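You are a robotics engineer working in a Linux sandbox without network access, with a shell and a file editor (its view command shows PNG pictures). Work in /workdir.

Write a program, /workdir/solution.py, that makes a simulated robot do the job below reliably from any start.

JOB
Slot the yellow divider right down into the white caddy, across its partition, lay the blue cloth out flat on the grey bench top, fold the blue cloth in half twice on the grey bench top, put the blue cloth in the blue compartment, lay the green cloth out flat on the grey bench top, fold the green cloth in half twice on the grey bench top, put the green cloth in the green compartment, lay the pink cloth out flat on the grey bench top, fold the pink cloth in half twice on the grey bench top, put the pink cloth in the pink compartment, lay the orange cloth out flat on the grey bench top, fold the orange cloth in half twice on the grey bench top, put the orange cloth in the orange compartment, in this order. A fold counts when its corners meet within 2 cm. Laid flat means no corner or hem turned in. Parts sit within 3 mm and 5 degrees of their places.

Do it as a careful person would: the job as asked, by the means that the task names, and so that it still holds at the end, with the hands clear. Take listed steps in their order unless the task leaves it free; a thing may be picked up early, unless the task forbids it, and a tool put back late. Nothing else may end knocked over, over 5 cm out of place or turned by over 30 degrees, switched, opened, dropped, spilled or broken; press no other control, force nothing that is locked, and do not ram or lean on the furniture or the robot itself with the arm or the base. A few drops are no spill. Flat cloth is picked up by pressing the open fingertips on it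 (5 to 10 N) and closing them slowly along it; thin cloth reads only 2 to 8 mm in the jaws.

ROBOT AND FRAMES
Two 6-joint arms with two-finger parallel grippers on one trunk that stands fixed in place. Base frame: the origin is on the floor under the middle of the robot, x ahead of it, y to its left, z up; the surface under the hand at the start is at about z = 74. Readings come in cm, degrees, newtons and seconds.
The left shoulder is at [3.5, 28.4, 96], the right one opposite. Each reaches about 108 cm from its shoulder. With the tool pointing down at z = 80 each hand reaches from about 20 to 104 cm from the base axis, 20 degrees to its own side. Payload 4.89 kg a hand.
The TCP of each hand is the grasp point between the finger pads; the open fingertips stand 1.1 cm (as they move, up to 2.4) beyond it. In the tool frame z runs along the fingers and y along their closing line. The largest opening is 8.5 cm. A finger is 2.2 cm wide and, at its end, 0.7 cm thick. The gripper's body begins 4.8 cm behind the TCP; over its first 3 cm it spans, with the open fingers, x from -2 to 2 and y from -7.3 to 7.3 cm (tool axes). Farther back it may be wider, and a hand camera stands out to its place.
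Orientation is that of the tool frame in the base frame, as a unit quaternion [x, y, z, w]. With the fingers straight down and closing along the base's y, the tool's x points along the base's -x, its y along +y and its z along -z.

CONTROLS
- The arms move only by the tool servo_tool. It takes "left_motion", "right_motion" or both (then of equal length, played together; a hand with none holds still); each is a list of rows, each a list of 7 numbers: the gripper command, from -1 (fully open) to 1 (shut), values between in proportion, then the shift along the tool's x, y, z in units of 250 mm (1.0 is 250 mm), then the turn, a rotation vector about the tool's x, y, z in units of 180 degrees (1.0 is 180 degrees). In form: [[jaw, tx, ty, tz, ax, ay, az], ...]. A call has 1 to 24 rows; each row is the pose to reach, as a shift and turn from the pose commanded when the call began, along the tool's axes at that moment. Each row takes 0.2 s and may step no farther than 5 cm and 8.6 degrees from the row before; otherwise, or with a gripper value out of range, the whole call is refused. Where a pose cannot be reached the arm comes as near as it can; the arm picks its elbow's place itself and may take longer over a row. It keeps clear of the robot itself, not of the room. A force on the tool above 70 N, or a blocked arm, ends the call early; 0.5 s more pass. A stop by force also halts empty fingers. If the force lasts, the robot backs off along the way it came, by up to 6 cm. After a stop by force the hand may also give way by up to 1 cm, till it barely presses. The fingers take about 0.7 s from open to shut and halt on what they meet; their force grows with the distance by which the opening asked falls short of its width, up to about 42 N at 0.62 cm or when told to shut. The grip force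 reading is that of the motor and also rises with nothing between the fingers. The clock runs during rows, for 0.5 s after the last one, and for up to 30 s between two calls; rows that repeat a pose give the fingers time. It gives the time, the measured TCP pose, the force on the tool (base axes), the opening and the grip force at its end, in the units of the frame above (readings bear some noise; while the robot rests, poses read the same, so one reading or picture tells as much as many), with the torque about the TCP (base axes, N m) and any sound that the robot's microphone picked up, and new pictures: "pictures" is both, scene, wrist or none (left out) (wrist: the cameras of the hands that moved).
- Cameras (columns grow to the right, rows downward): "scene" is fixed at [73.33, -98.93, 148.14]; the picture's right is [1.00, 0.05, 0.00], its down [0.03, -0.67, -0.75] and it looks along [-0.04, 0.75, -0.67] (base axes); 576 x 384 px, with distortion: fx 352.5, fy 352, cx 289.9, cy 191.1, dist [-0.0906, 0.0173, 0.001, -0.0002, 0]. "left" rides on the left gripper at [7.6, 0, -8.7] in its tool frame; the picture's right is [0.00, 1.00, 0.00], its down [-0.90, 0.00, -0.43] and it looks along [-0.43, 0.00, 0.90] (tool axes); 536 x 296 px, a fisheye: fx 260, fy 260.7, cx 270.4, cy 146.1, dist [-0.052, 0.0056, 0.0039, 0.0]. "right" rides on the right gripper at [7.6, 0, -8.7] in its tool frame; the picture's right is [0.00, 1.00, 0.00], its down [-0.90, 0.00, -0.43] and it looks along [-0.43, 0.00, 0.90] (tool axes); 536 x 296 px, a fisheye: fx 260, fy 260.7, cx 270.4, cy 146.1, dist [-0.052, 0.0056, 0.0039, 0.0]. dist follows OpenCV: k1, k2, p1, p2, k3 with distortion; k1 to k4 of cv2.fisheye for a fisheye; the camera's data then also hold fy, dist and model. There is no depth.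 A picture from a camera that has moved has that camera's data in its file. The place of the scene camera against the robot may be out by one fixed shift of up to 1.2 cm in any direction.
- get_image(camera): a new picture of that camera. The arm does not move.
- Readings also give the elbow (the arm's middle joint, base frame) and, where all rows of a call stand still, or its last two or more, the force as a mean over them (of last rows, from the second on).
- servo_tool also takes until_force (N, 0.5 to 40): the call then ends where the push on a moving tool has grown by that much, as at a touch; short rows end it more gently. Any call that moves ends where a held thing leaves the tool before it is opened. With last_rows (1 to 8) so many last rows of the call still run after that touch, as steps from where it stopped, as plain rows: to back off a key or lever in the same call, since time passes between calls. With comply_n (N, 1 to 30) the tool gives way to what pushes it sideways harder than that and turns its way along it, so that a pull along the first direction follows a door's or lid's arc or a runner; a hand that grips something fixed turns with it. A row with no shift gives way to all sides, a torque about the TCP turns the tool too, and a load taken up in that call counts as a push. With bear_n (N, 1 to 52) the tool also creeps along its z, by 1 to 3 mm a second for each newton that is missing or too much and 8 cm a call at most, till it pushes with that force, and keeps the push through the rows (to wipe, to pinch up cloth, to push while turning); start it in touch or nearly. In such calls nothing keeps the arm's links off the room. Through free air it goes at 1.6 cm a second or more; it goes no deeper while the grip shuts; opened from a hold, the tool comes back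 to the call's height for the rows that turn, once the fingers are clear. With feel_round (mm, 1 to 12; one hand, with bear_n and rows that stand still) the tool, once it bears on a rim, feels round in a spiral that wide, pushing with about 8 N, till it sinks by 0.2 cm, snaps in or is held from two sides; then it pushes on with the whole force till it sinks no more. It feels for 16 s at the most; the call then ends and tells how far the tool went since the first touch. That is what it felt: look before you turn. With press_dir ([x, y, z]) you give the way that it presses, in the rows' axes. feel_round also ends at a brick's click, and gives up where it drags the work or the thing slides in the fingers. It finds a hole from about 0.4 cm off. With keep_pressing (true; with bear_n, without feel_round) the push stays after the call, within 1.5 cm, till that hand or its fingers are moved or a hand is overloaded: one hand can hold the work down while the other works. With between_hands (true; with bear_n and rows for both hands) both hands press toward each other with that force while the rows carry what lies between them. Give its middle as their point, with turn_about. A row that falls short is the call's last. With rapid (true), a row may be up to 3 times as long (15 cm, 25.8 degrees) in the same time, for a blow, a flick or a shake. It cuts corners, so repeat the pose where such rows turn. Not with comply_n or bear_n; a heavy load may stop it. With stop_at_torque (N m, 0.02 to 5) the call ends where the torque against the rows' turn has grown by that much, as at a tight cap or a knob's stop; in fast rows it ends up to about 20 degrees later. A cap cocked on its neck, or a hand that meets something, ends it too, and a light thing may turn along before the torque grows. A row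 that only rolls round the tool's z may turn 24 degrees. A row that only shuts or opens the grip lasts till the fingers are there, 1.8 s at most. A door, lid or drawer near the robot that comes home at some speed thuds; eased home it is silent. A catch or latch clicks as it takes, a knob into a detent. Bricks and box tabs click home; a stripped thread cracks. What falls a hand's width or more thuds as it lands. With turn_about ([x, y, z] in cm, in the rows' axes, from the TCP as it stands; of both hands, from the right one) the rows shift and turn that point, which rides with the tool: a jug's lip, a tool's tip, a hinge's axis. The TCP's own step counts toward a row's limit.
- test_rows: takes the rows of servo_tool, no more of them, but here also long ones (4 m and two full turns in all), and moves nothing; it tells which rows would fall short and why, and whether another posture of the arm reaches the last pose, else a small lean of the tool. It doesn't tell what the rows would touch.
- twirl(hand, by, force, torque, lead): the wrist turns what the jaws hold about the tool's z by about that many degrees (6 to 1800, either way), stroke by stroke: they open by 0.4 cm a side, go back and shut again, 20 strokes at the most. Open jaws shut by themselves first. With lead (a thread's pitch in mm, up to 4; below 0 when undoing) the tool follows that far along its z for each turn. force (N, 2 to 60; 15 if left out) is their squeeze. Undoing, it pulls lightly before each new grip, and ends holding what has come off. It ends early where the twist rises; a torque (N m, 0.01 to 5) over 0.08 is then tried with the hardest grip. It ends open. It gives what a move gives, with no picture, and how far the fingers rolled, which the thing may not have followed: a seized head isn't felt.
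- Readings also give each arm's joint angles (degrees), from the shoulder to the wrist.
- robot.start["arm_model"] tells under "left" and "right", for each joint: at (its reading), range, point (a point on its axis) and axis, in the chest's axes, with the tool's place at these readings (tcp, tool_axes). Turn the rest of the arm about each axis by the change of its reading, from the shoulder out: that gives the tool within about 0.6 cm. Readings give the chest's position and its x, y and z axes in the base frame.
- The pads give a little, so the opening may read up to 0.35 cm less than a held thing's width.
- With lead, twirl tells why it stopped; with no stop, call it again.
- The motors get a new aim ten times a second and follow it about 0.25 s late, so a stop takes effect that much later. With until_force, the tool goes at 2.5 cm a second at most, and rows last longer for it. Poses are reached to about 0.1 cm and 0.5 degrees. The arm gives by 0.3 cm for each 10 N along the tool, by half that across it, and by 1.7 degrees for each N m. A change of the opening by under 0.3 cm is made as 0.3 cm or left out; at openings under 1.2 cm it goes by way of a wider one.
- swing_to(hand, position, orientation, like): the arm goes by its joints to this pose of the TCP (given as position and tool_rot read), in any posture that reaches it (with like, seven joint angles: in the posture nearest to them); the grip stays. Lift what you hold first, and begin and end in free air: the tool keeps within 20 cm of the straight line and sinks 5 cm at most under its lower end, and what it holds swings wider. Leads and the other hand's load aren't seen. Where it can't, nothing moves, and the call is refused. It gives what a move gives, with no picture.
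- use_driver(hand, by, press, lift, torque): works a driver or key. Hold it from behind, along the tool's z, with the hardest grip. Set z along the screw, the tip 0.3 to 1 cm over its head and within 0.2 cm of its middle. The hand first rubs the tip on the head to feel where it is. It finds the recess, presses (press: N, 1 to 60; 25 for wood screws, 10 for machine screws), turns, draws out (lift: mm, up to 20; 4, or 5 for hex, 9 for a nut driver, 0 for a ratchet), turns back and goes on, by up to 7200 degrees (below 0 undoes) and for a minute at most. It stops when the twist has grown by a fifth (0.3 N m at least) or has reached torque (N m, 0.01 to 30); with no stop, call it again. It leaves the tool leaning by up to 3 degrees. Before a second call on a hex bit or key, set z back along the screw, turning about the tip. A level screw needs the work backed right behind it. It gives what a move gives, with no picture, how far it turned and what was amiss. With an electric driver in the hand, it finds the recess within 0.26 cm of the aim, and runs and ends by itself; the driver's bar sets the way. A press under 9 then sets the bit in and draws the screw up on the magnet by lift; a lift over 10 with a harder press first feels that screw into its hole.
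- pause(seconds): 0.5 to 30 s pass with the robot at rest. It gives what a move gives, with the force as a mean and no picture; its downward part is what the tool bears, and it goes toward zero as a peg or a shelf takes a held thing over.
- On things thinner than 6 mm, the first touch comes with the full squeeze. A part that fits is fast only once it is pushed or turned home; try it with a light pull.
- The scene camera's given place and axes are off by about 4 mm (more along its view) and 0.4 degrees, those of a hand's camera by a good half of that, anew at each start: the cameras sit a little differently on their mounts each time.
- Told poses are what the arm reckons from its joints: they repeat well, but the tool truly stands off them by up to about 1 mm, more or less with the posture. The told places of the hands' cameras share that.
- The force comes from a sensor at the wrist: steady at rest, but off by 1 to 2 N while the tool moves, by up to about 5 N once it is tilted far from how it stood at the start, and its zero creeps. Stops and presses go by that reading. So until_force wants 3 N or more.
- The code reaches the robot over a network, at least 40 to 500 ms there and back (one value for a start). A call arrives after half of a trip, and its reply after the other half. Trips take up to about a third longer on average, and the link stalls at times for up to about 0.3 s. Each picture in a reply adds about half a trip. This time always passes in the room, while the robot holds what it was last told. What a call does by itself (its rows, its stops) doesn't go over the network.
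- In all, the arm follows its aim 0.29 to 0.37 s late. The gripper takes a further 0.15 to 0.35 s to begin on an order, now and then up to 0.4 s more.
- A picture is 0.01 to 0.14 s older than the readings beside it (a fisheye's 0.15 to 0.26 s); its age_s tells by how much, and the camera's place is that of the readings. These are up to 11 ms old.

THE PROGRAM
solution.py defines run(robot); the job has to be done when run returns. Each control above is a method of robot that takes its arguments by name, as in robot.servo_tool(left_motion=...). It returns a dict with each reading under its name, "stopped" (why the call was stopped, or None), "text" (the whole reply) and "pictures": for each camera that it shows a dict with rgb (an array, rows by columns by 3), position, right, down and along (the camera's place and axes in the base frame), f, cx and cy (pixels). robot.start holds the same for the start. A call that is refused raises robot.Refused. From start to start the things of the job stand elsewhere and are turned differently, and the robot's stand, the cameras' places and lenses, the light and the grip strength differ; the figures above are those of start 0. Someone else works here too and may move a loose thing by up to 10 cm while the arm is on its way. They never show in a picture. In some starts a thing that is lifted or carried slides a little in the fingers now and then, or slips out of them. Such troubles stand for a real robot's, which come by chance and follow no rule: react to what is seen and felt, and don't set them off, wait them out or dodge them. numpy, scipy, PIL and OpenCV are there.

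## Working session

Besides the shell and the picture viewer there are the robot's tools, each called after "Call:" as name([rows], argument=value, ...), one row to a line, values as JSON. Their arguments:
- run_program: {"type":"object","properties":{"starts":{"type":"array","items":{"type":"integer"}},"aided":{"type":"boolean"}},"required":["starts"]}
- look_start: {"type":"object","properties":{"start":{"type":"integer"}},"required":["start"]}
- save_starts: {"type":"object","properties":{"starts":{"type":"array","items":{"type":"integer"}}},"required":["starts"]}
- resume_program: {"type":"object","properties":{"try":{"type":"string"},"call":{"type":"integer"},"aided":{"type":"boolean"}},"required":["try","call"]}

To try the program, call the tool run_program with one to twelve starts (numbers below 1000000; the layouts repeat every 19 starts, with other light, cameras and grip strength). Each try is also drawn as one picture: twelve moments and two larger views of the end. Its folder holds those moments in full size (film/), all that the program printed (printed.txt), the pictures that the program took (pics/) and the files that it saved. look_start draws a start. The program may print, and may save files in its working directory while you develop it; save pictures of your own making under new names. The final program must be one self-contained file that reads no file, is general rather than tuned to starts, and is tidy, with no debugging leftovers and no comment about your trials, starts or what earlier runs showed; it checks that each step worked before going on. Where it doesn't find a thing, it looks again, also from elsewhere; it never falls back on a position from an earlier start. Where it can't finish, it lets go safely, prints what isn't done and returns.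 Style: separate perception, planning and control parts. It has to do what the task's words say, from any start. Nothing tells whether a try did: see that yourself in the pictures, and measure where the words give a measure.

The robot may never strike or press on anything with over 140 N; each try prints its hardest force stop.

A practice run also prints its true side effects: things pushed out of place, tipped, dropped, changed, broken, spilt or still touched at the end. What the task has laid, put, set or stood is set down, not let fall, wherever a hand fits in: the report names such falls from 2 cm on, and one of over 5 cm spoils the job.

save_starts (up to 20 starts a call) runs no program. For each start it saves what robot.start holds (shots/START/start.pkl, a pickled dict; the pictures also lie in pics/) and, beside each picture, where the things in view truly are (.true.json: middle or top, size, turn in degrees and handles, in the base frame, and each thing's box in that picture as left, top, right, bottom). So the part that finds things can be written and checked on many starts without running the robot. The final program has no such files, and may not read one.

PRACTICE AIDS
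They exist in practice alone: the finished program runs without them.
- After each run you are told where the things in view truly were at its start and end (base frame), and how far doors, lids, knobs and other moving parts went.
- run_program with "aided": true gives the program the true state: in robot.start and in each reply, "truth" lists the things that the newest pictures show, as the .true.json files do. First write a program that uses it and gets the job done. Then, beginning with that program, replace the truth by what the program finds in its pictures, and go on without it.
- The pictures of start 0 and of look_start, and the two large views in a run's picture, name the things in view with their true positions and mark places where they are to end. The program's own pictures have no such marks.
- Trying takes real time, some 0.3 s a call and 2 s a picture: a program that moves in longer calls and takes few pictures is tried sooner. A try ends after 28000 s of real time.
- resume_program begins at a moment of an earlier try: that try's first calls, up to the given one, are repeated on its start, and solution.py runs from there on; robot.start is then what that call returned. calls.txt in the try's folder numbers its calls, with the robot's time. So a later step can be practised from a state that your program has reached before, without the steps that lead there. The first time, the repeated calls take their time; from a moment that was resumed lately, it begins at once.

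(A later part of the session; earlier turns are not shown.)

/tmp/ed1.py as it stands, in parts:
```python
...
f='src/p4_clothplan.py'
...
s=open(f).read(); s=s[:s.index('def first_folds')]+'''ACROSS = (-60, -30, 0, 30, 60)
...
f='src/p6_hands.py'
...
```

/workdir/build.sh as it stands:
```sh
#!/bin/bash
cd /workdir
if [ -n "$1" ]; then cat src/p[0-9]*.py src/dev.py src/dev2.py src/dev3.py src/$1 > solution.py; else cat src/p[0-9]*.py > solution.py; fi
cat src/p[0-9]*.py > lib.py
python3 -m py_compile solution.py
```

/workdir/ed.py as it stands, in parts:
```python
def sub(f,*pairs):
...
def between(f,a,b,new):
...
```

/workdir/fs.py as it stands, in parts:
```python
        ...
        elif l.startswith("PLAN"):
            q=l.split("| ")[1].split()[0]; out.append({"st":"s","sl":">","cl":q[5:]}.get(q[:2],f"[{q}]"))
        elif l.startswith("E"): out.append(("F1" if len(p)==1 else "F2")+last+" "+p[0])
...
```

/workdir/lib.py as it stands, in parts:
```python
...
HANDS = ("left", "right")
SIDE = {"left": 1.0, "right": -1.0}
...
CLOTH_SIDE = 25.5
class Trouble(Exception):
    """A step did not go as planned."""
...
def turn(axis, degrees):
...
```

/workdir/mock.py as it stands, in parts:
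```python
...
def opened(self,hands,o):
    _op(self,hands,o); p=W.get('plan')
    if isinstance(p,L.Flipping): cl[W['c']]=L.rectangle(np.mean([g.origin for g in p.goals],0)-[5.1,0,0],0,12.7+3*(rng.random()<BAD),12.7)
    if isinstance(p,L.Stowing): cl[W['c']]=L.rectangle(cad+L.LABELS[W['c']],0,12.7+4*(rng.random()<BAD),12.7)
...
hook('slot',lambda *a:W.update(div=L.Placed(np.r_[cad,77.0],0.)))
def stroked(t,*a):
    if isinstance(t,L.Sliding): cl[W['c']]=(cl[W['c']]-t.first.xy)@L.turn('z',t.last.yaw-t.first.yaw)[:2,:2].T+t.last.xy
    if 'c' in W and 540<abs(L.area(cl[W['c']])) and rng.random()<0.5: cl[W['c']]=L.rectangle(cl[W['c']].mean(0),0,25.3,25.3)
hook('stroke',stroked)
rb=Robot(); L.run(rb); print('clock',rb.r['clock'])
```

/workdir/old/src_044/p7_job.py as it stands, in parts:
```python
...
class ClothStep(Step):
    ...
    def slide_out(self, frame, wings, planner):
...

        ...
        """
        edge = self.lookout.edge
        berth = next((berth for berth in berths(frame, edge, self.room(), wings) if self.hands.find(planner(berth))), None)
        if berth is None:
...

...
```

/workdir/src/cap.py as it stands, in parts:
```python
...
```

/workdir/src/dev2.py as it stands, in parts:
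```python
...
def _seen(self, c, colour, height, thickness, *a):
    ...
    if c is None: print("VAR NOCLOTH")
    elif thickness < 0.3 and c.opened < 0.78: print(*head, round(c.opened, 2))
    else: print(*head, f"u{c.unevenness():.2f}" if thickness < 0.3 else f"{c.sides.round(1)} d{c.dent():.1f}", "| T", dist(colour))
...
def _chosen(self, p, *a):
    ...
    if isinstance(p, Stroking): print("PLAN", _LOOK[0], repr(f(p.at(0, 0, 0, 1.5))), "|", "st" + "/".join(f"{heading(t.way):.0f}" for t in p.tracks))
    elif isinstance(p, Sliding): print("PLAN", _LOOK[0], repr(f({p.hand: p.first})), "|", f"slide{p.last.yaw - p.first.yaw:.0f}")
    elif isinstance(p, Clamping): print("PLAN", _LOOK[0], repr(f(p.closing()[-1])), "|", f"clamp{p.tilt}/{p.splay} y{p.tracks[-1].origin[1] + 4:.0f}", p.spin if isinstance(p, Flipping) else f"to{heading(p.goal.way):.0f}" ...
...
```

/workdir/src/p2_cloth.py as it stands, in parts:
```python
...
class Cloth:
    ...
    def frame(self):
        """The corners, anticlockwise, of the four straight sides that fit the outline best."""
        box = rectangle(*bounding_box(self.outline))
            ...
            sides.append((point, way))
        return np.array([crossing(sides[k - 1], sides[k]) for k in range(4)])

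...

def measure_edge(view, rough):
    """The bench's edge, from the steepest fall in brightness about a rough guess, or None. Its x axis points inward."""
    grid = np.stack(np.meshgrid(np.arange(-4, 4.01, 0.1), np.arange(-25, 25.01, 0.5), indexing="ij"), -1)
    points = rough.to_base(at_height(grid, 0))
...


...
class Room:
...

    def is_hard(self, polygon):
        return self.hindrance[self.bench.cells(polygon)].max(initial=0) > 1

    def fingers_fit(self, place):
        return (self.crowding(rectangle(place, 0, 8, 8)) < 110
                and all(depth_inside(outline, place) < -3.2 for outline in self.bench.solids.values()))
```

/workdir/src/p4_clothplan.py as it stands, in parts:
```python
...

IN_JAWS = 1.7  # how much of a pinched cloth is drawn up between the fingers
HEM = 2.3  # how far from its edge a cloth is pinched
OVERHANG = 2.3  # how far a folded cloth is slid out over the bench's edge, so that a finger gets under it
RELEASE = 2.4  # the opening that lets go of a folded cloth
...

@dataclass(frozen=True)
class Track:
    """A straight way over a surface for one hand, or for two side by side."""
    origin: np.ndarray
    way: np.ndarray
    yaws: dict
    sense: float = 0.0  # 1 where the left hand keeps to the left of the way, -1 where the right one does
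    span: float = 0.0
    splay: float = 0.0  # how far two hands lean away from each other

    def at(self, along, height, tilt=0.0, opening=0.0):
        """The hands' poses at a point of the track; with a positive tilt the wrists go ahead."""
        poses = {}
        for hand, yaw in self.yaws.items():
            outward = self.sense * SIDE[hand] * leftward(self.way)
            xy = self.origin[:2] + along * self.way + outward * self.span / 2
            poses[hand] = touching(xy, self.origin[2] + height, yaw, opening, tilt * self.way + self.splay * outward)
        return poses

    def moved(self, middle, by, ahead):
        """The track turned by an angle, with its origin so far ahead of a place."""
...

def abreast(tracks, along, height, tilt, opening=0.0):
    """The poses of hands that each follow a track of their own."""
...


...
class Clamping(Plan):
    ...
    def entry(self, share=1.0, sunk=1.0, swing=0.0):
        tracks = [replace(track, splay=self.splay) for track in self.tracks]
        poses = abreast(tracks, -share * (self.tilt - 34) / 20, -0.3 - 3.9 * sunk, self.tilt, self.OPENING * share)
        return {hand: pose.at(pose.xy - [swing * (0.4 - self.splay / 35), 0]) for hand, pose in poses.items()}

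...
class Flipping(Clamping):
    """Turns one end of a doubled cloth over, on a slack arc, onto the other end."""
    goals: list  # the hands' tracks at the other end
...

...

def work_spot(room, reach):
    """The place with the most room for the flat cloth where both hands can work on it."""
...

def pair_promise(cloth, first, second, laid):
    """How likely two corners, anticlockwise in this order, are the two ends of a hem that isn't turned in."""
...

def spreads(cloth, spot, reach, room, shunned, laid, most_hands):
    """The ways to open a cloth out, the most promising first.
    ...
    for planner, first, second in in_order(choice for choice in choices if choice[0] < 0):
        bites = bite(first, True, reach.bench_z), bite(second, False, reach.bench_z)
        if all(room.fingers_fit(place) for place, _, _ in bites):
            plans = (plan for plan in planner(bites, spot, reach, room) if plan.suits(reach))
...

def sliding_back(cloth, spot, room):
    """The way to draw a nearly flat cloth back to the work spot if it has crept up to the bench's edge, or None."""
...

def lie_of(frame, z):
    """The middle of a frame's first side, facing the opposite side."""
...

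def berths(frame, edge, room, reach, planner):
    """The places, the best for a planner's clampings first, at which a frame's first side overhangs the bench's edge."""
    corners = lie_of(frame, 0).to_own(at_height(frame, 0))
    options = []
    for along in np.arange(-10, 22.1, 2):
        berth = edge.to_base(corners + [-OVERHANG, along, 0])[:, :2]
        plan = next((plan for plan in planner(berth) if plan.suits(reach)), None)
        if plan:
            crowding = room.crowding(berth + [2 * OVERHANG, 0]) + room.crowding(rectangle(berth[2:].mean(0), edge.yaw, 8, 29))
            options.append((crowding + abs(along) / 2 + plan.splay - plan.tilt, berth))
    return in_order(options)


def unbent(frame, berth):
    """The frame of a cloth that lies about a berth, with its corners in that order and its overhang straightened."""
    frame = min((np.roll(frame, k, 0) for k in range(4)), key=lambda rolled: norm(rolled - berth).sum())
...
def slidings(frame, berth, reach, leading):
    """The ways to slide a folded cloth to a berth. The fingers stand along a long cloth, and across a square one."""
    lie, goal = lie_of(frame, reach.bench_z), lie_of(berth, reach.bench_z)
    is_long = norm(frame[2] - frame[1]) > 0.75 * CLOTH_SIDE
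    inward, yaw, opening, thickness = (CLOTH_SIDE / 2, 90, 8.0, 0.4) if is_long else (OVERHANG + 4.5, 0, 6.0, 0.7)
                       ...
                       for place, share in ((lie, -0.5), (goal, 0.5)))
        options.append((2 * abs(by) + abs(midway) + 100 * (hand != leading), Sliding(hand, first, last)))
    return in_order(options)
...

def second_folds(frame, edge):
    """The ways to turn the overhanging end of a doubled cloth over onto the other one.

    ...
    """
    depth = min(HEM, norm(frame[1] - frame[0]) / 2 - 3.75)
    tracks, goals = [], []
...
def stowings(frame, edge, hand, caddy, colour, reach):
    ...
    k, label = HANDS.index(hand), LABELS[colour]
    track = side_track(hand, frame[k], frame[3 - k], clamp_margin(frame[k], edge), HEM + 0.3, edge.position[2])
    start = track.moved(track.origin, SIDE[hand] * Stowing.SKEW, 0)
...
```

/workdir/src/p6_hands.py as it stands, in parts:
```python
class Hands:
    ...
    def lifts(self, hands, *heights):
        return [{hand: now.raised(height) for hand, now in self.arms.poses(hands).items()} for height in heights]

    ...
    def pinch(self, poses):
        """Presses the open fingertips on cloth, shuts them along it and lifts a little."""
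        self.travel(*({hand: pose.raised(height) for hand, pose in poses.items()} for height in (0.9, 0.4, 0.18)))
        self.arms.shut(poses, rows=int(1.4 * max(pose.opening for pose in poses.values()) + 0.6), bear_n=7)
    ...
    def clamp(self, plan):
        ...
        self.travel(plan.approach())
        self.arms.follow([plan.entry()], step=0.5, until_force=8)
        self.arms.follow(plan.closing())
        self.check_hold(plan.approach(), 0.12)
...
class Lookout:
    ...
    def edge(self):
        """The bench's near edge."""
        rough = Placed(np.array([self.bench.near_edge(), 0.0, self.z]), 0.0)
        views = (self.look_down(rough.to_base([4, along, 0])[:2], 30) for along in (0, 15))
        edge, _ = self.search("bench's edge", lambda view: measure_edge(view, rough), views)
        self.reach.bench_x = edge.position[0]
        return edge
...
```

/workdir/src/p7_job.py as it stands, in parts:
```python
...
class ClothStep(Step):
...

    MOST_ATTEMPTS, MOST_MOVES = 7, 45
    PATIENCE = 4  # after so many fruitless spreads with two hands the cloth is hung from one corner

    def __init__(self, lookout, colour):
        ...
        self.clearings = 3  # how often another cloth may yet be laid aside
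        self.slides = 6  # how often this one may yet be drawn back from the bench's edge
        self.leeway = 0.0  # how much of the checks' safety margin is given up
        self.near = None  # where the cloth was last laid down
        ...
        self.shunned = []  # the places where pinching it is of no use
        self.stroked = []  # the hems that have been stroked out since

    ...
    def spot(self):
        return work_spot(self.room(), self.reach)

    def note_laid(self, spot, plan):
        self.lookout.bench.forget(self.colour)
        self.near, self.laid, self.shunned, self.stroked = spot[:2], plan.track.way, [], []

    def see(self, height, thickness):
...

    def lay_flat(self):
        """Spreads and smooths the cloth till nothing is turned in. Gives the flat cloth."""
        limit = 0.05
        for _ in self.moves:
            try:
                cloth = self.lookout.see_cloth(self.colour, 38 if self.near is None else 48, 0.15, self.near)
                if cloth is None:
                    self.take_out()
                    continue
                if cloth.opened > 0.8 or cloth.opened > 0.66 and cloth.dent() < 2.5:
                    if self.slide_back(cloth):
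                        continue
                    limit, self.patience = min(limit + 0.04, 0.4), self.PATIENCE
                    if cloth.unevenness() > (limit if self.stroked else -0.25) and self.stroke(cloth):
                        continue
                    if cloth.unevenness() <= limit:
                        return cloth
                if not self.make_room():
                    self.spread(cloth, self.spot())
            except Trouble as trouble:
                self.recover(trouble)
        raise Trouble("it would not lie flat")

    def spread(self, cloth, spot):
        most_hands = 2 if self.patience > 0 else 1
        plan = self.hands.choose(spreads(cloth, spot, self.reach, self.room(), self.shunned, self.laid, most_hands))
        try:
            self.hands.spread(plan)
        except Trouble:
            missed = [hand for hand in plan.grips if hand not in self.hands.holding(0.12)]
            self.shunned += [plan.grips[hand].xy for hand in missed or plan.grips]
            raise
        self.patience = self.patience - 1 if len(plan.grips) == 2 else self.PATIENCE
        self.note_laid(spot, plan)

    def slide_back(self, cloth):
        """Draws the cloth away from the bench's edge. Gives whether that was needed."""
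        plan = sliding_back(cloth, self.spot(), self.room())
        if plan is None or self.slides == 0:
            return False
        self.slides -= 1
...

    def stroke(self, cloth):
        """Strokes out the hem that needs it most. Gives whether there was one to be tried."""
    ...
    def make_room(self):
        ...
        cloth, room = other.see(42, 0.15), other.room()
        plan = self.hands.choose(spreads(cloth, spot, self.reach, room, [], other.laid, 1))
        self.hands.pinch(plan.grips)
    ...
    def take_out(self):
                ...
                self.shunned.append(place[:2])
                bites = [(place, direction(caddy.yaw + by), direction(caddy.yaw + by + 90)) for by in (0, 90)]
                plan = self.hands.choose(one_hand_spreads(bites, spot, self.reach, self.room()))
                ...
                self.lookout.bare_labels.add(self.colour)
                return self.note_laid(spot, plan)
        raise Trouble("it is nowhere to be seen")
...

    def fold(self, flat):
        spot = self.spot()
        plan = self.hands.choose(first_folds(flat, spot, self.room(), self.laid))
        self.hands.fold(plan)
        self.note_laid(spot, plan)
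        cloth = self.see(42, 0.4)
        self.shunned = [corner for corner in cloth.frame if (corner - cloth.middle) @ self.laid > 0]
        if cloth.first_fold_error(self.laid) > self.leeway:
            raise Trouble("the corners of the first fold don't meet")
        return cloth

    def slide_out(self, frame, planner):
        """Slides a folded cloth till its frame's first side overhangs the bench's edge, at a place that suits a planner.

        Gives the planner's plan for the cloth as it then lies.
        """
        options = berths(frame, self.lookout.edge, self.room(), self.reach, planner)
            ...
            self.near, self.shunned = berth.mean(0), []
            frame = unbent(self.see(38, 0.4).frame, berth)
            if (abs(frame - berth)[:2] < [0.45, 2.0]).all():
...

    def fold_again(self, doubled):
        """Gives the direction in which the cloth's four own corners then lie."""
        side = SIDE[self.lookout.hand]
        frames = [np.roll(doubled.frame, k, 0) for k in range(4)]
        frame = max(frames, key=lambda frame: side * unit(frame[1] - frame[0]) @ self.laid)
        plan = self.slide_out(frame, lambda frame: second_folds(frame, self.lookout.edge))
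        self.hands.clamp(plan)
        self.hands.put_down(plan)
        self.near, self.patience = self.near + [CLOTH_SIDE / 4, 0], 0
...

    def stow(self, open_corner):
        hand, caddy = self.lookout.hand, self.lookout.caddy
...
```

View /workdir/v/a.png

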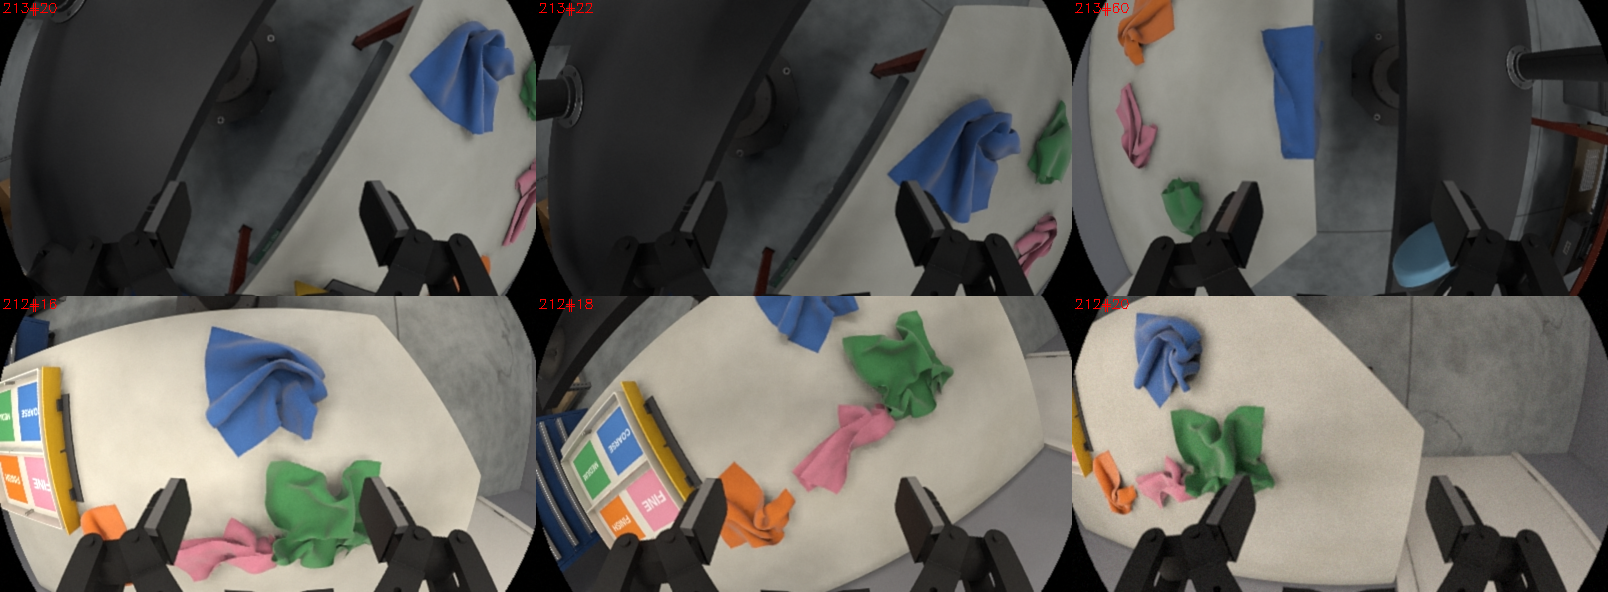

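```bash
cd /workdir && cat ed.py && cat > /tmp/e1.py <<'EOF'
from ed import *
P4,P6,P7,P2='src/p4_clothplan.py','src/p6_hands.py','src/p7_job.py','src/p2_cloth.py'
between(P4,'@dataclass(frozen=True)\nclass Sliding(Plan):','@dataclass(frozen=True)\nclass Clamping','''@dataclass(frozen=True)
class Sliding(Plan):
    """How the hands press their open fingertips on a cloth and slide it over the bench, from stop to stop."""
    stops: list

    def approach(self):
        return [raised(self.stops[0], above) for above in (1.5, 0.5, 0)]

    def push(self):
        rows = []
        for first, last in zip(self.stops, self.stops[1:]):
            count = 3 + int(max(norm(last[hand].xy - first[hand].xy) for hand in first) / 1.3)
            rows += [{hand: first[hand].toward(last[hand], share) for hand in first} for share in np.linspace(0, 1, count)]
        return rows

    def landmarks(self, reach):
        return [raised(self.stops[0], 7), *self.stops, raised(self.stops[-1], 7)]


''')
sub(P4,('''def abreast(''','''def raised(poses, by):
    return {hand: pose.raised(by) for hand, pose in poses.items()}


def abreast('''),
('''-0.3 - 3.9 * sunk, self.tilt, self.OPENING * share)
        return {hand: pose.at(pose.xy - [swing * (0.4 - self.splay / 35), 0]) for hand, pose in poses.items()}''',
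'''-0.3 - sunk * (3.9 - self.splay / 45), self.tilt,
                        self.OPENING * share)
        outward = swing * (0.4 - self.splay / 35) + sunk * self.splay / 75
        return {hand: pose.at(pose.xy - [outward, 0]) for hand, pose in poses.items()}'''),
('Turns one end of a doubled cloth over','Turns one end of a cloth over'),
('''def second_folds(frame, edge):
    """The ways to turn the overhanging end of a doubled cloth''','''def flippings(frame, edge):
    """The ways to turn the overhanging end of a cloth'''),
('''IN_JAWS = 1.7  # how much of a pinched cloth is drawn up between the fingers
HEM = 2.3  # how far from its edge a cloth is pinched
OVERHANG = 2.3  # how far a folded cloth''','''CLAMP_DEPTH = 2.3  # how far the fingers reach into a cloth from its side
OVERHANG = 2.3  # how far a cloth'''),
('depth = min(HEM,','depth = min(CLAMP_DEPTH,'),('HEM + 0.3, edge','CLAMP_DEPTH + 0.3, edge'))
between(P4,'def work_spot(','def pair_promise(','''def work_spot(room, edge):
    """The place by the bench's edge with the most room for the flat cloth, and for the hands beside it."""
    def cost(spot):
        cloth, hands = (room.crowding(rectangle(spot, edge.yaw, CLOTH_SIDE + 2, CLOTH_SIDE + more)) for more in (3, 23))
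        return cloth + hands / 10 + spot[1] ** 2 / 20

    return min((edge.to_base([CLOTH_SIDE / 2 + 3, along, 0]) for along in range(-14, 15)), key=cost)


def place_aside(spot, room):
    """A free place behind the work spot."""
    return min((spot + [26, shift, 0] for shift in range(-15, 26, 5)),
               key=lambda place: room.crowding(rectangle(place, 0, 22, 22)))


@dataclass(frozen=True)
class Bite:
    """A pinch beside a corner that holds one of its sides level."""
    place: np.ndarray
    side: np.ndarray  # the way that side runs
    inward: np.ndarray
    opening: float

    @classmethod
    def beside(cls, corner, forward, z, opening):
        side, other = (corner.ahead, corner.behind) if forward else (corner.behind, corner.ahead)
        inward = leftward(side) if forward else -leftward(side)
        depth = opening / 2 + 0.45
        narrowing = np.clip(depth * (other @ side) / max(other @ inward, 0.3), -0.5, 2.0)
        return cls(at_height(corner.tip + (opening - 0.8 + narrowing) * side + depth * inward, z), side, inward, opening)


def two_hand_spreads(bites, spot, reach, room):
    """The ways to spread a cloth by the hem between two bites, the easiest first. That hem ends nearest the robot."""
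    free = CLOTH_SIDE - bites[0].opening - 0.4
    options = []
    for order, flips, lean in itertools.product((1, -1), ((0, 0), (0, 1), (1, 0)), (0, 10, 18)):
        held = dict(zip(HANDS, bites[::order]))
        chord = held["right"].place - held["left"].place
        swing = wrap(heading(chord) + 90)
        yaws = {hand: SIDE[hand] * (180 * flip - 90) for hand, flip in zip(HANDS, flips)}
        track = Track(spot, direction(180), yaws, -1).spanning(np.clip(norm(chord) - 1.5, 9, 19))
        grips = {}
        for hand, bite in held.items():
            yaw = yaws[hand] + swing + wrap(heading(bite.side) - heading(SIDE[hand] * chord))
            apart = -lean * direction(yaw) * (direction(yaw) @ bite.side)
            grips[hand] = touching(bite.place, bite.place[2], yaw, bite.opening, apart)
        if abs(swing) < 125 and reach.allows(grips):
            cost = abs(swing) + 60 * sum(flips) + 2 * lean + 15 * order - 8 * min(reach.gap(grips), 5)
            options += [(cost - 3 * tilt - 8 * drag, Laying(grips, track.moved(spot, 0, free - CLOTH_SIDE / 2), free, drag, tilt))
                        for tilt, drag in itertools.product((30, 15, 0), (7, 4))]
    return in_order(options)


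def one_hand_spreads(bites, spot, reach, room):
    """The ways to hang a cloth from one of some bites and lay it down again, the easiest first."""
    half = CLOTH_SIDE / np.sqrt(2)
    free = 2 * half - 5
    beds = [(spot + [2, shift, 0], bearing) for bearing in (-115, -90, -65, 65, 90, 115) for shift in (-5, 0, 5, 10)]
    costs = [room.crowding(rectangle(middle, bearing, 2 * half + 12, 20)) + norm(middle - spot) + abs(abs(bearing) - 90) / 6
             for middle, bearing in beds]
    options = []
    for hand, bite, lean, facing in itertools.product(HANDS, bites, (0, 15, -15), (1, -1)):
        yaw = wrap(heading(facing * bite.side), about=reach.bearing(hand, bite.place))
        grips = {hand: touching(bite.place, bite.place[2], yaw, bite.opening, lean * direction(yaw))}
        if reach.allows(grips, raised(grips, 7)):
            for cost, (middle, bearing) in zip(costs, beds):
                by = wrap(yaw + bearing - heading(bite.inward), about=reach.bearing(hand, middle)) - yaw
                track = Track(middle, bite.inward, {hand: yaw}).moved(middle, by, free - half)
                options.append((cost + abs(by) / 15 + abs(lean), Laying(grips, track, free, 4, 30)))
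    return in_order(options)


''')
sub(P4,('''        bites = bite(first, True, reach.bench_z), bite(second, False, reach.bench_z)
        if all(room.fingers_fit(place) for place, _, _ in bites):''','''        bites = Bite.beside(first, True, spot[2], opening), Bite.beside(second, False, spot[2], opening)
        if all(room.fingers_fit(bite.place) for bite in bites):'''),
('shunned, laid, most_hands):','shunned, laid, most_hands, opening):'))
between(P4,'def sliding_back(','def lie_of(','''def pressing(lie, inward, span):
    """The poses of two hands whose open fingertips stand side by side on a flat cloth, so far inward of a place."""
    track = Track(lie.to_base([inward, 0, 0]), direction(lie.yaw), {hand: lie.yaw - 90 * SIDE[hand] for hand in HANDS}, 1, span)
    return track.at(0, 0.2, 0, 8.0)


def danglings(frame, spot, edge):
    """The ways to let the near half of a cloth hang over the bench's edge, where all that is turned in falls open,
    and to draw it back by its far hem."""
    far = Placed(at_height(frame[2:].mean(0), spot[2]), heading(leftward(frame[2] - frame[3])))
    for staying in (12, 15):
        lies = [Placed(edge.to_base([inward, edge.to_own(spot)[1], 0]), edge.yaw) for inward in (staying, CLOTH_SIDE + 1.5)]
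        yield Sliding([pressing(lie, -5.8, np.clip(norm(frame[2] - frame[3]) - 4.5, 16, 21)) for lie in (far, *lies)])


''')
between(P4,'def berths(','def unbent(','''def berths(frame, edge, room, reach, planner):
    """The places, the best for a planner's clampings first, at which a frame's first side overhangs the bench's edge."""
    corners = lie_of(frame, 0).to_own(at_height(frame, 0))
    options = []
    for along in np.arange(-10, 22.1, 2):
        berth = edge.to_base(corners + [-OVERHANG, along, 0])[:, :2]
        plan = next((plan for plan in planner(berth) if plan.suits(reach)), None)
        if plan:
            hands = rectangle(berth[2:].mean(0), edge.yaw, 8, norm(berth[3] - berth[2]) + 21)
            crowding = room.crowding(berth + [2 * OVERHANG, 0]) + room.crowding(hands) / 3
            options.append((crowding + abs(along) / 4 + abs((berth - frame)[:, 1].mean()) / 2 + plan.splay - plan.tilt, berth))
    return in_order(options)


''')
sub(P4,('''    """The ways to slide a folded cloth to a berth. The fingers stand along a long cloth, and across a square one."""
    lie, goal = lie_of(frame, reach.bench_z), lie_of(berth, reach.bench_z)
''','''    """The ways to slide a cloth to a berth: a flat one with both hands, a folded one with one hand, whose fingers stand
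    along a long cloth and across a square one."""
    lie, goal = lie_of(frame, reach.bench_z), lie_of(berth, reach.bench_z)
    if norm(frame[1] - frame[0]) > 0.75 * CLOTH_SIDE:
        return [Sliding([pressing(place, OVERHANG + 6.5, 19) for place in (lie, goal)])]
'''),
('''        options.append((2 * abs(by) + abs(midway) + 100 * (hand != leading), Sliding(hand, first, last)))''',
'''        turned = last.at((first.xy + last.xy) / 2)
        options.append((2 * abs(by) + abs(midway) + 100 * (hand != leading), Sliding([{hand: pose} for pose in (first, turned, last)])))'''))
sub(P2,('''        return (self.crowding(rectangle(place, 0, 8, 8)) < 110
''','''        return (self.crowding(rectangle(place, 0, 8, 8)) < 110 and place[0] > self.bench.near_edge() + 3
'''),
('''        """The corners, anticlockwise, of the four straight sides that fit the outline best."""''',
'''        """The corners of the four straight sides that fit the outline best, anticlockwise from the robot's side on."""'''),
('''        return np.array([crossing(sides[k - 1], sides[k]) for k in range(4)])''',
'''        corners = np.array([crossing(sides[k - 1], sides[k]) for k in range(4)])
        return np.roll(corners, -np.argmin([way[1] for _, way in sides]), 0)'''))
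between(P2,'    def is_hard(','    def fingers_fit','')
sub(P6,('''        rough = Placed(np.array([self.bench.near_edge(), 0.0, self.z]), 0.0)
        views = (self.look_down(rough.to_base([4, along, 0])[:2], 30) for along in (0, 15))
        edge, _ = self.search("bench's edge", lambda view: measure_edge(view, rough), views)
''','''        views = (self.look_down(np.array([self.bench.solids["caddy"][:, 0].min() - nearer, y]), 32)
                 for nearer, y in ((0, 0), (0, 15), (10, 0)))
        edge, _ = self.search("bench's edge", lambda view: measure_edge(view, self.bench.near_edge(), self.z), views)
'''),
('''        return [{hand: now.raised(height) for hand, now in self.arms.poses(hands).items()} for height in heights]''',
'''        return [raised(self.arms.poses(hands), height) for height in heights]'''),
('''({hand: pose.raised(height) for hand, pose in poses.items()} for height''','''(raised(poses, height) for height'''),
('''        self.arms.follow([plan.entry()], step=0.5, until_force=8)
''','''        self.arms.move([plan.entry()], step=0.5, until_force=8)
        if not all(self.arms.is_at(*item) for item in plan.entry().items()):
            raise Trouble("the fingers did not get under it")
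'''))
sub(P2,('''def measure_edge(view, rough):
    """The bench's edge, from the steepest fall in brightness about a rough guess, or None. Its x axis points inward."""
''','''def measure_edge(view, rough_x, z):
    """The bench's edge, from the steepest fall in brightness about a rough guess, or None. Its x axis points inward."""
    if rough_x <= 0:
        return None
    rough = Placed(np.array([rough_x, 0.0, z]), 0.0)
'''))
between(P7,'    def lay_flat(self):','    def stroke(self, cloth):','''    def lay_flat(self):
        """Spreads and smooths the cloth till nothing is turned in. Gives the flat cloth."""
        limit = -0.15
        for _ in self.moves:
            try:
                cloth = self.lookout.see_cloth(self.colour, 38 if self.near is None else 48, 0.15, self.near)
                if cloth is None:
                    self.take_out()
                    continue
                if cloth.opened > 0.58:
                    self.patience = self.PATIENCE
                if cloth.opened > 0.76 or cloth.opened > 0.66 and cloth.dent() < 3:
                    if not self.dangled or self.stroked and cloth.frame[:2, 0].mean() < self.lookout.edge.position[0] + 0.3:
                        self.dangle(cloth)
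                        continue
                    if cloth.unevenness() <= limit:
                        return cloth
                    limit = min(limit + 0.02, 0.2)
                    if self.stroke(cloth):
                        continue
                if not self.make_room():
                    self.spread(cloth, self.spot())
            except Trouble as trouble:
                self.recover(trouble)
        raise Trouble("it would not lie flat")

    def spread(self, cloth, spot):
        """A small bite is apt to leave the layers below behind; a large one holds more surely."""
        most_hands = 2 if self.patience > 0 else 1
        opening = LARGE_BITE if cloth.opened > 0.58 or self.missed else SMALL_BITE
        plan = self.hands.choose(spreads(cloth, spot, self.reach, self.room(), self.shunned, self.laid, most_hands, opening))
        try:
            self.hands.spread(plan)
        except Trouble:
            if opening == LARGE_BITE:
                missed = [hand for hand in plan.grips if hand not in self.hands.holding(0.12)]
                self.shunned += [plan.grips[hand].xy for hand in missed or plan.grips]
            self.missed = True
            raise
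        self.patience = self.patience - 1 if len(plan.grips) == 2 else self.PATIENCE
        self.note_laid(spot, plan.track.way)

    def dangle(self, cloth):
        self.dangled = True
        self.hands.stroke(self.hands.choose(danglings(cloth.frame, self.spot(), self.lookout.edge)))

''')
between(P7,'    def fold(self, flat):','    def slide_out(','''    def fold(self, flat):
        self.flip(flat.frame)
        cloth = self.see(42, 0.4)
        self.shunned = list(cloth.frame[:2])
        if cloth.first_fold_error(self.laid) > self.leeway:
            raise Trouble("the corners of the first fold don't meet")
        return cloth

    def flip(self, frame):
        """Folds the first side of the cloth's frame onto the opposite one."""
        plan = self.slide_out(frame, lambda frame: flippings(frame, self.lookout.edge))
        self.hands.clamp(plan)
        self.hands.put_down(plan)
        self.note_laid(self.near + [CLOTH_SIDE / 4, 0], direction(180))

''')
between(P7,'    def fold_again(self','    def stow(self','''    def fold_again(self, doubled):
        """Gives the direction in which the cloth's four own corners then lie."""
        side = SIDE[self.lookout.hand]
        self.flip(np.roll(doubled.frame, int(side), 0))
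        self.patience = 0
        return unit([1, side])

''')
sub(P7,('''        self.slides = 6  # how often this one may yet be drawn back from the bench's edge
''',''),
('''        self.stroked = []  # the hems''','''        self.missed = False  # whether a pinch has failed since
        self.dangled = False  # whether the cloth has hung over the bench's edge since
        self.stroked = []  # the hems'''),
('''        return work_spot(self.room(), self.reach)''','''        edge = self.lookout.edge
        return work_spot(self.room(), edge)'''),
('''    def note_laid(self, spot, plan):''','''    def note_laid(self, spot, way):'''),
('''spot[:2], plan.track.way, [], []
''','''spot[:2], way, [], []
        self.missed = self.dangled = False
'''),
('other.laid, 1))','other.laid, 1, LARGE_BITE))'),
('''bites = [(place, direction(caddy.yaw + by), direction(caddy.yaw + by + 90)) for''','''bites = [Bite(place, direction(caddy.yaw + by), direction(caddy.yaw + by + 90), LARGE_BITE) for'''),
('return self.note_laid(spot, plan)','return self.note_laid(spot, plan.track.way)'),
('Slides a folded cloth till','Slides the cloth till'),
('self.see(38, 0.4).frame','self.see(32 + norm(berth[1] - berth[0]) / 2, 0.3).frame'),
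('MOST_MOVES = 7, 45','MOST_MOVES = 7, 90'),('PATIENCE = 4 ','PATIENCE = 6 '))
sub(P4,('CLAMP_DEPTH = 2.3','SMALL_BITE, LARGE_BITE = 2.7, 3.6  # the openings from which a cloth is pinched up\nCLAMP_DEPTH = 2.3'))
sub('src/dev.py',('''repr(f({p.hand: p.first})), "|", f"slide{p.last.yaw - p.first.yaw:.0f}")''','''repr(f(p.stops[0])), "|", "dangle" if len(p.stops[0]) == 2 and len(p.stops) == 3 else "slide")'''),
('thickness < 0.3 and c.opened < 0.78','thickness < 0.3 and c.opened < 0.76'))
sub('fs.py',('"sl":">",','"sl":">","da":"d",'))
between('mock.py','def stroked(','hook(\'stroke\'','''def stroked(t,*a):
    if isinstance(t,L.Sliding):
        a,b=(np.mean([p.xy for p in s.values()],0) for s in (t.stops[0],t.stops[-1])); h=min(t.stops[0])
        cl[W['c']]=(cl[W['c']]-a)@L.turn('z',t.stops[-1][h].yaw-t.stops[0][h].yaw)[:2,:2].T+b
        if len(t.stops)==3 and len(t.stops[0])==2 and rng.random()<0.7: cl[W['c']]=L.rectangle(b-[6.9,0],0,25.3,25.3)
    elif 'c' in W and 540<abs(L.area(cl[W['c']])) and rng.random()<0.5: cl[W['c']]=L.rectangle(cl[W['c']].mean(0),0,25.3,25.3)
''')
sub('mock.py',("-[5.1,0,0],0,12.7+3*(rng.random()<BAD),12.7)","-[5.1,0,0],0,12.7+3*(rng.random()<BAD),np.ptp(cl[W['c']][:,1]))"))
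EOF
PYTHONPATH=. python3 /tmp/e1.py && ./build.sh cap.py && for l in 0 3 6 18; do python3 mock.py $l; grep -E "^(VAR|The|Not|Giv)" /tmp/mock/log.txt | cut -c1-200 | tail -4; grep -E "^PLAN" /tmp/mock/log.txt | sed 's/.*| //' | tr '\n' ';' | cut -c1-420; echo; done
```

```text
def sub(f,*pairs):
    s=open(f).read()
    for a,b in pairs:
        assert a in s,(f,a); s=s.replace(a,b)
    open(f,'w').write(s)
def between(f,a,b,new):
    s=open(f).read(); i=s.index(a); j=s.index(b,i) if b else len(s); open(f,'w').write(s[:i]+new+s[j:])Traceback (most recent call last):
  File "/tmp/e1.py", line 285, in <module>
    sub('src/dev.py',('''repr(f({p.hand: p.first})), "|", f"slide{p.last.yaw - p.first.yaw:.0f}")''','''repr(f(p.stops[0])), "|", "dangle" if len(p.stops[0]) == 2 and len(p.stops) == 3 else "slide")'''),
    ~~~^^^^^^^^^^^^^^^^^^^^^^^^^^^^^^^^^^^^^^^^^^^^^^^^^^^^^^^^^^^^^^^^^^^^^^^^^^^^^^^^^^^^^^^^^^^^^^^^^^^^^^^^^^^^^^^^^^^^^^^^^^^^^^^^^^^^^^^^^^^^^^^^^^^^^^^^^^^^^^^^^^^^^^^^^^^^^^^^^^^^^^^^^^^^^^^^^^^^
    ('thickness < 0.3 and c.opened < 0.78','thickness < 0.3 and c.opened < 0.76'))
    ^^^^^^^^^^^^^^^^^^^^^^^^^^^^^^^^^^^^^^^^^^^^^^^^^^^^^^^^^^^^^^^^^^^^^^^^^^^^^^
  File "/workdir/ed.py", line 4, in sub
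    assert a in s,(f,a); s=s.replace(a,b)
           ^^^^^^
AssertionError: ('src/dev.py', 'repr(f({p.hand: p.first})), "|", f"slide{p.last.yaw - p.first.yaw:.0f}")')
```

```bash
cd /workdir && (echo "from ed import *"; sed -n '285,$p' /tmp/e1.py | sed "s#src/dev.py#$(grep -l 'def _chosen' src/dev*.py)#") > /tmp/e2.py; PYTHONPATH=. python3 /tmp/e2.py && ./build.sh cap.py && for l in 0 3 6 18; do python3 mock.py $l; grep -E "^(VAR|The|Not|Giv)" /tmp/mock/log.txt | cut -c1-200 | tail -4; grep -E "^PLAN" /tmp/mock/log.txt | sed 's/.*| //' | tr '\n' ';' | cut -c1-420; echo; done
```

```text
clock 861.3
VAR SLOT -0.4 58.6
The job is done.
2 way180  t30 ;dangle;slide;clamp60/0 y-0 150;slide;clamp60/0 y6 150;slide;clamp60/0 y6 to146;2 way180  t30 ;dangle;st180/-180;st180/-180;st-0/-0;2 way180  t30 ;dangle;st180/-180;slide;clamp60/0 y-0 150;slide;clamp60/0 y6 150;slide;clamp60/0 y6 to-123;2 way180  t30 ;dangle;slide;clamp60/0 y-0 150;slide;clamp60/0 y6 150;slide;clamp60/0 y6 to146;2 way180  t30 ;dangle;slide;clamp60/0 y-0 150;slide;clamp60/0 y6 150;slide

clock 770.5
VAR SLOT -0.4 58.8
The job is done.
2 way180  t15 ;dangle;slide;clamp48/30 y-2 150;slide;clamp48/22 y2 150;slide;clamp52/15 y4 to56;2 way180  t15 ;dangle;slide;clamp48/30 y-2 150;slide;clamp48/22 y2 150;slide;clamp52/15 y4 to-123;2 way180  t15 ;dangle;slide;clamp48/30 y-2 150;slide;clamp48/22 y2 150;slide;clamp52/15 y4 to146;2 way180  t15 ;dangle;slide;clamp48/30 y-2 150;slide;clamp48/22 y2 150;slide;clamp52/15 y4 to-124;

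clock 817.2
VAR SLOT -0.4 58.2
The job is done.
2 way180  t30 d4;dangle;slide;clamp60/0 y10 150;slide;clamp60/0 y10 150;slide;clamp60/0 y10 to146;1 way-90  t30 d4;2 way180  t30 d4;dangle;slide;clamp60/0 y10 150;slide;clamp60/0 y10 150;slide;clamp60/0 y10 to-123;2 way180  t30 d4;dangle;slide;clamp60/0 y10 150;slide;clamp60/0 y10 150;slide;clamp60/0 y10 to146;2 way180  t30 d4;dangle;slide;clamp60/0 y10 150;slide;clamp60/0 y10 150;slide;clamp60/0 y10 to-124;

clock 904.0
VAR SLOT -0.4 58.8
The job is done.
2 way180  t30 d4;dangle;st-180/-180;slide;clamp60/0 y-10 150;slide;clamp60/0 y-4 150;slide;clamp60/0 y-4 to146;2 way180  t30 d4;dangle;slide;clamp60/0 y-6 150;slide;clamp60/0 y0 150;slide;clamp60/0 y0 to-123;2 way180  t30 d4;dangle;st-180/-180;st-180/-180;st-0/-0;2 way180  t30 d4;dangle;slide;clamp60/0 y-6 150;slide;clamp60/0 y-0 150;slide;clamp60/0 y0 to146;1 way115  t30 d4;2 way180  t30 d4;dangle;slide;clamp60/0 y-
```

```bash
cd /workdir && cat > src/e35.py <<'EOF'
CAP[0] = 1500
_f1 = Cloth.first_fold_error
Cloth.first_fold_error = lambda self, w: _f1(self, w) - 0.5
EOF
./build.sh e35.py && python3 mock.py 1 bad && grep -E "^(VAR|The|Not|Giv)" /tmp/mock/log.txt | cut -c1-200 | tail -4
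```

```text
clock 2071.8
The green cloth needs another go: it would not lie flat.
The green cloth needs another go: it would not lie flat.
Giving up: the green cloth went wrong time after time.
Not done: laying out, folding and putting away the green cloth; laying out, folding and putting away the pink cloth; laying out, folding and putting away the orange cloth.
```

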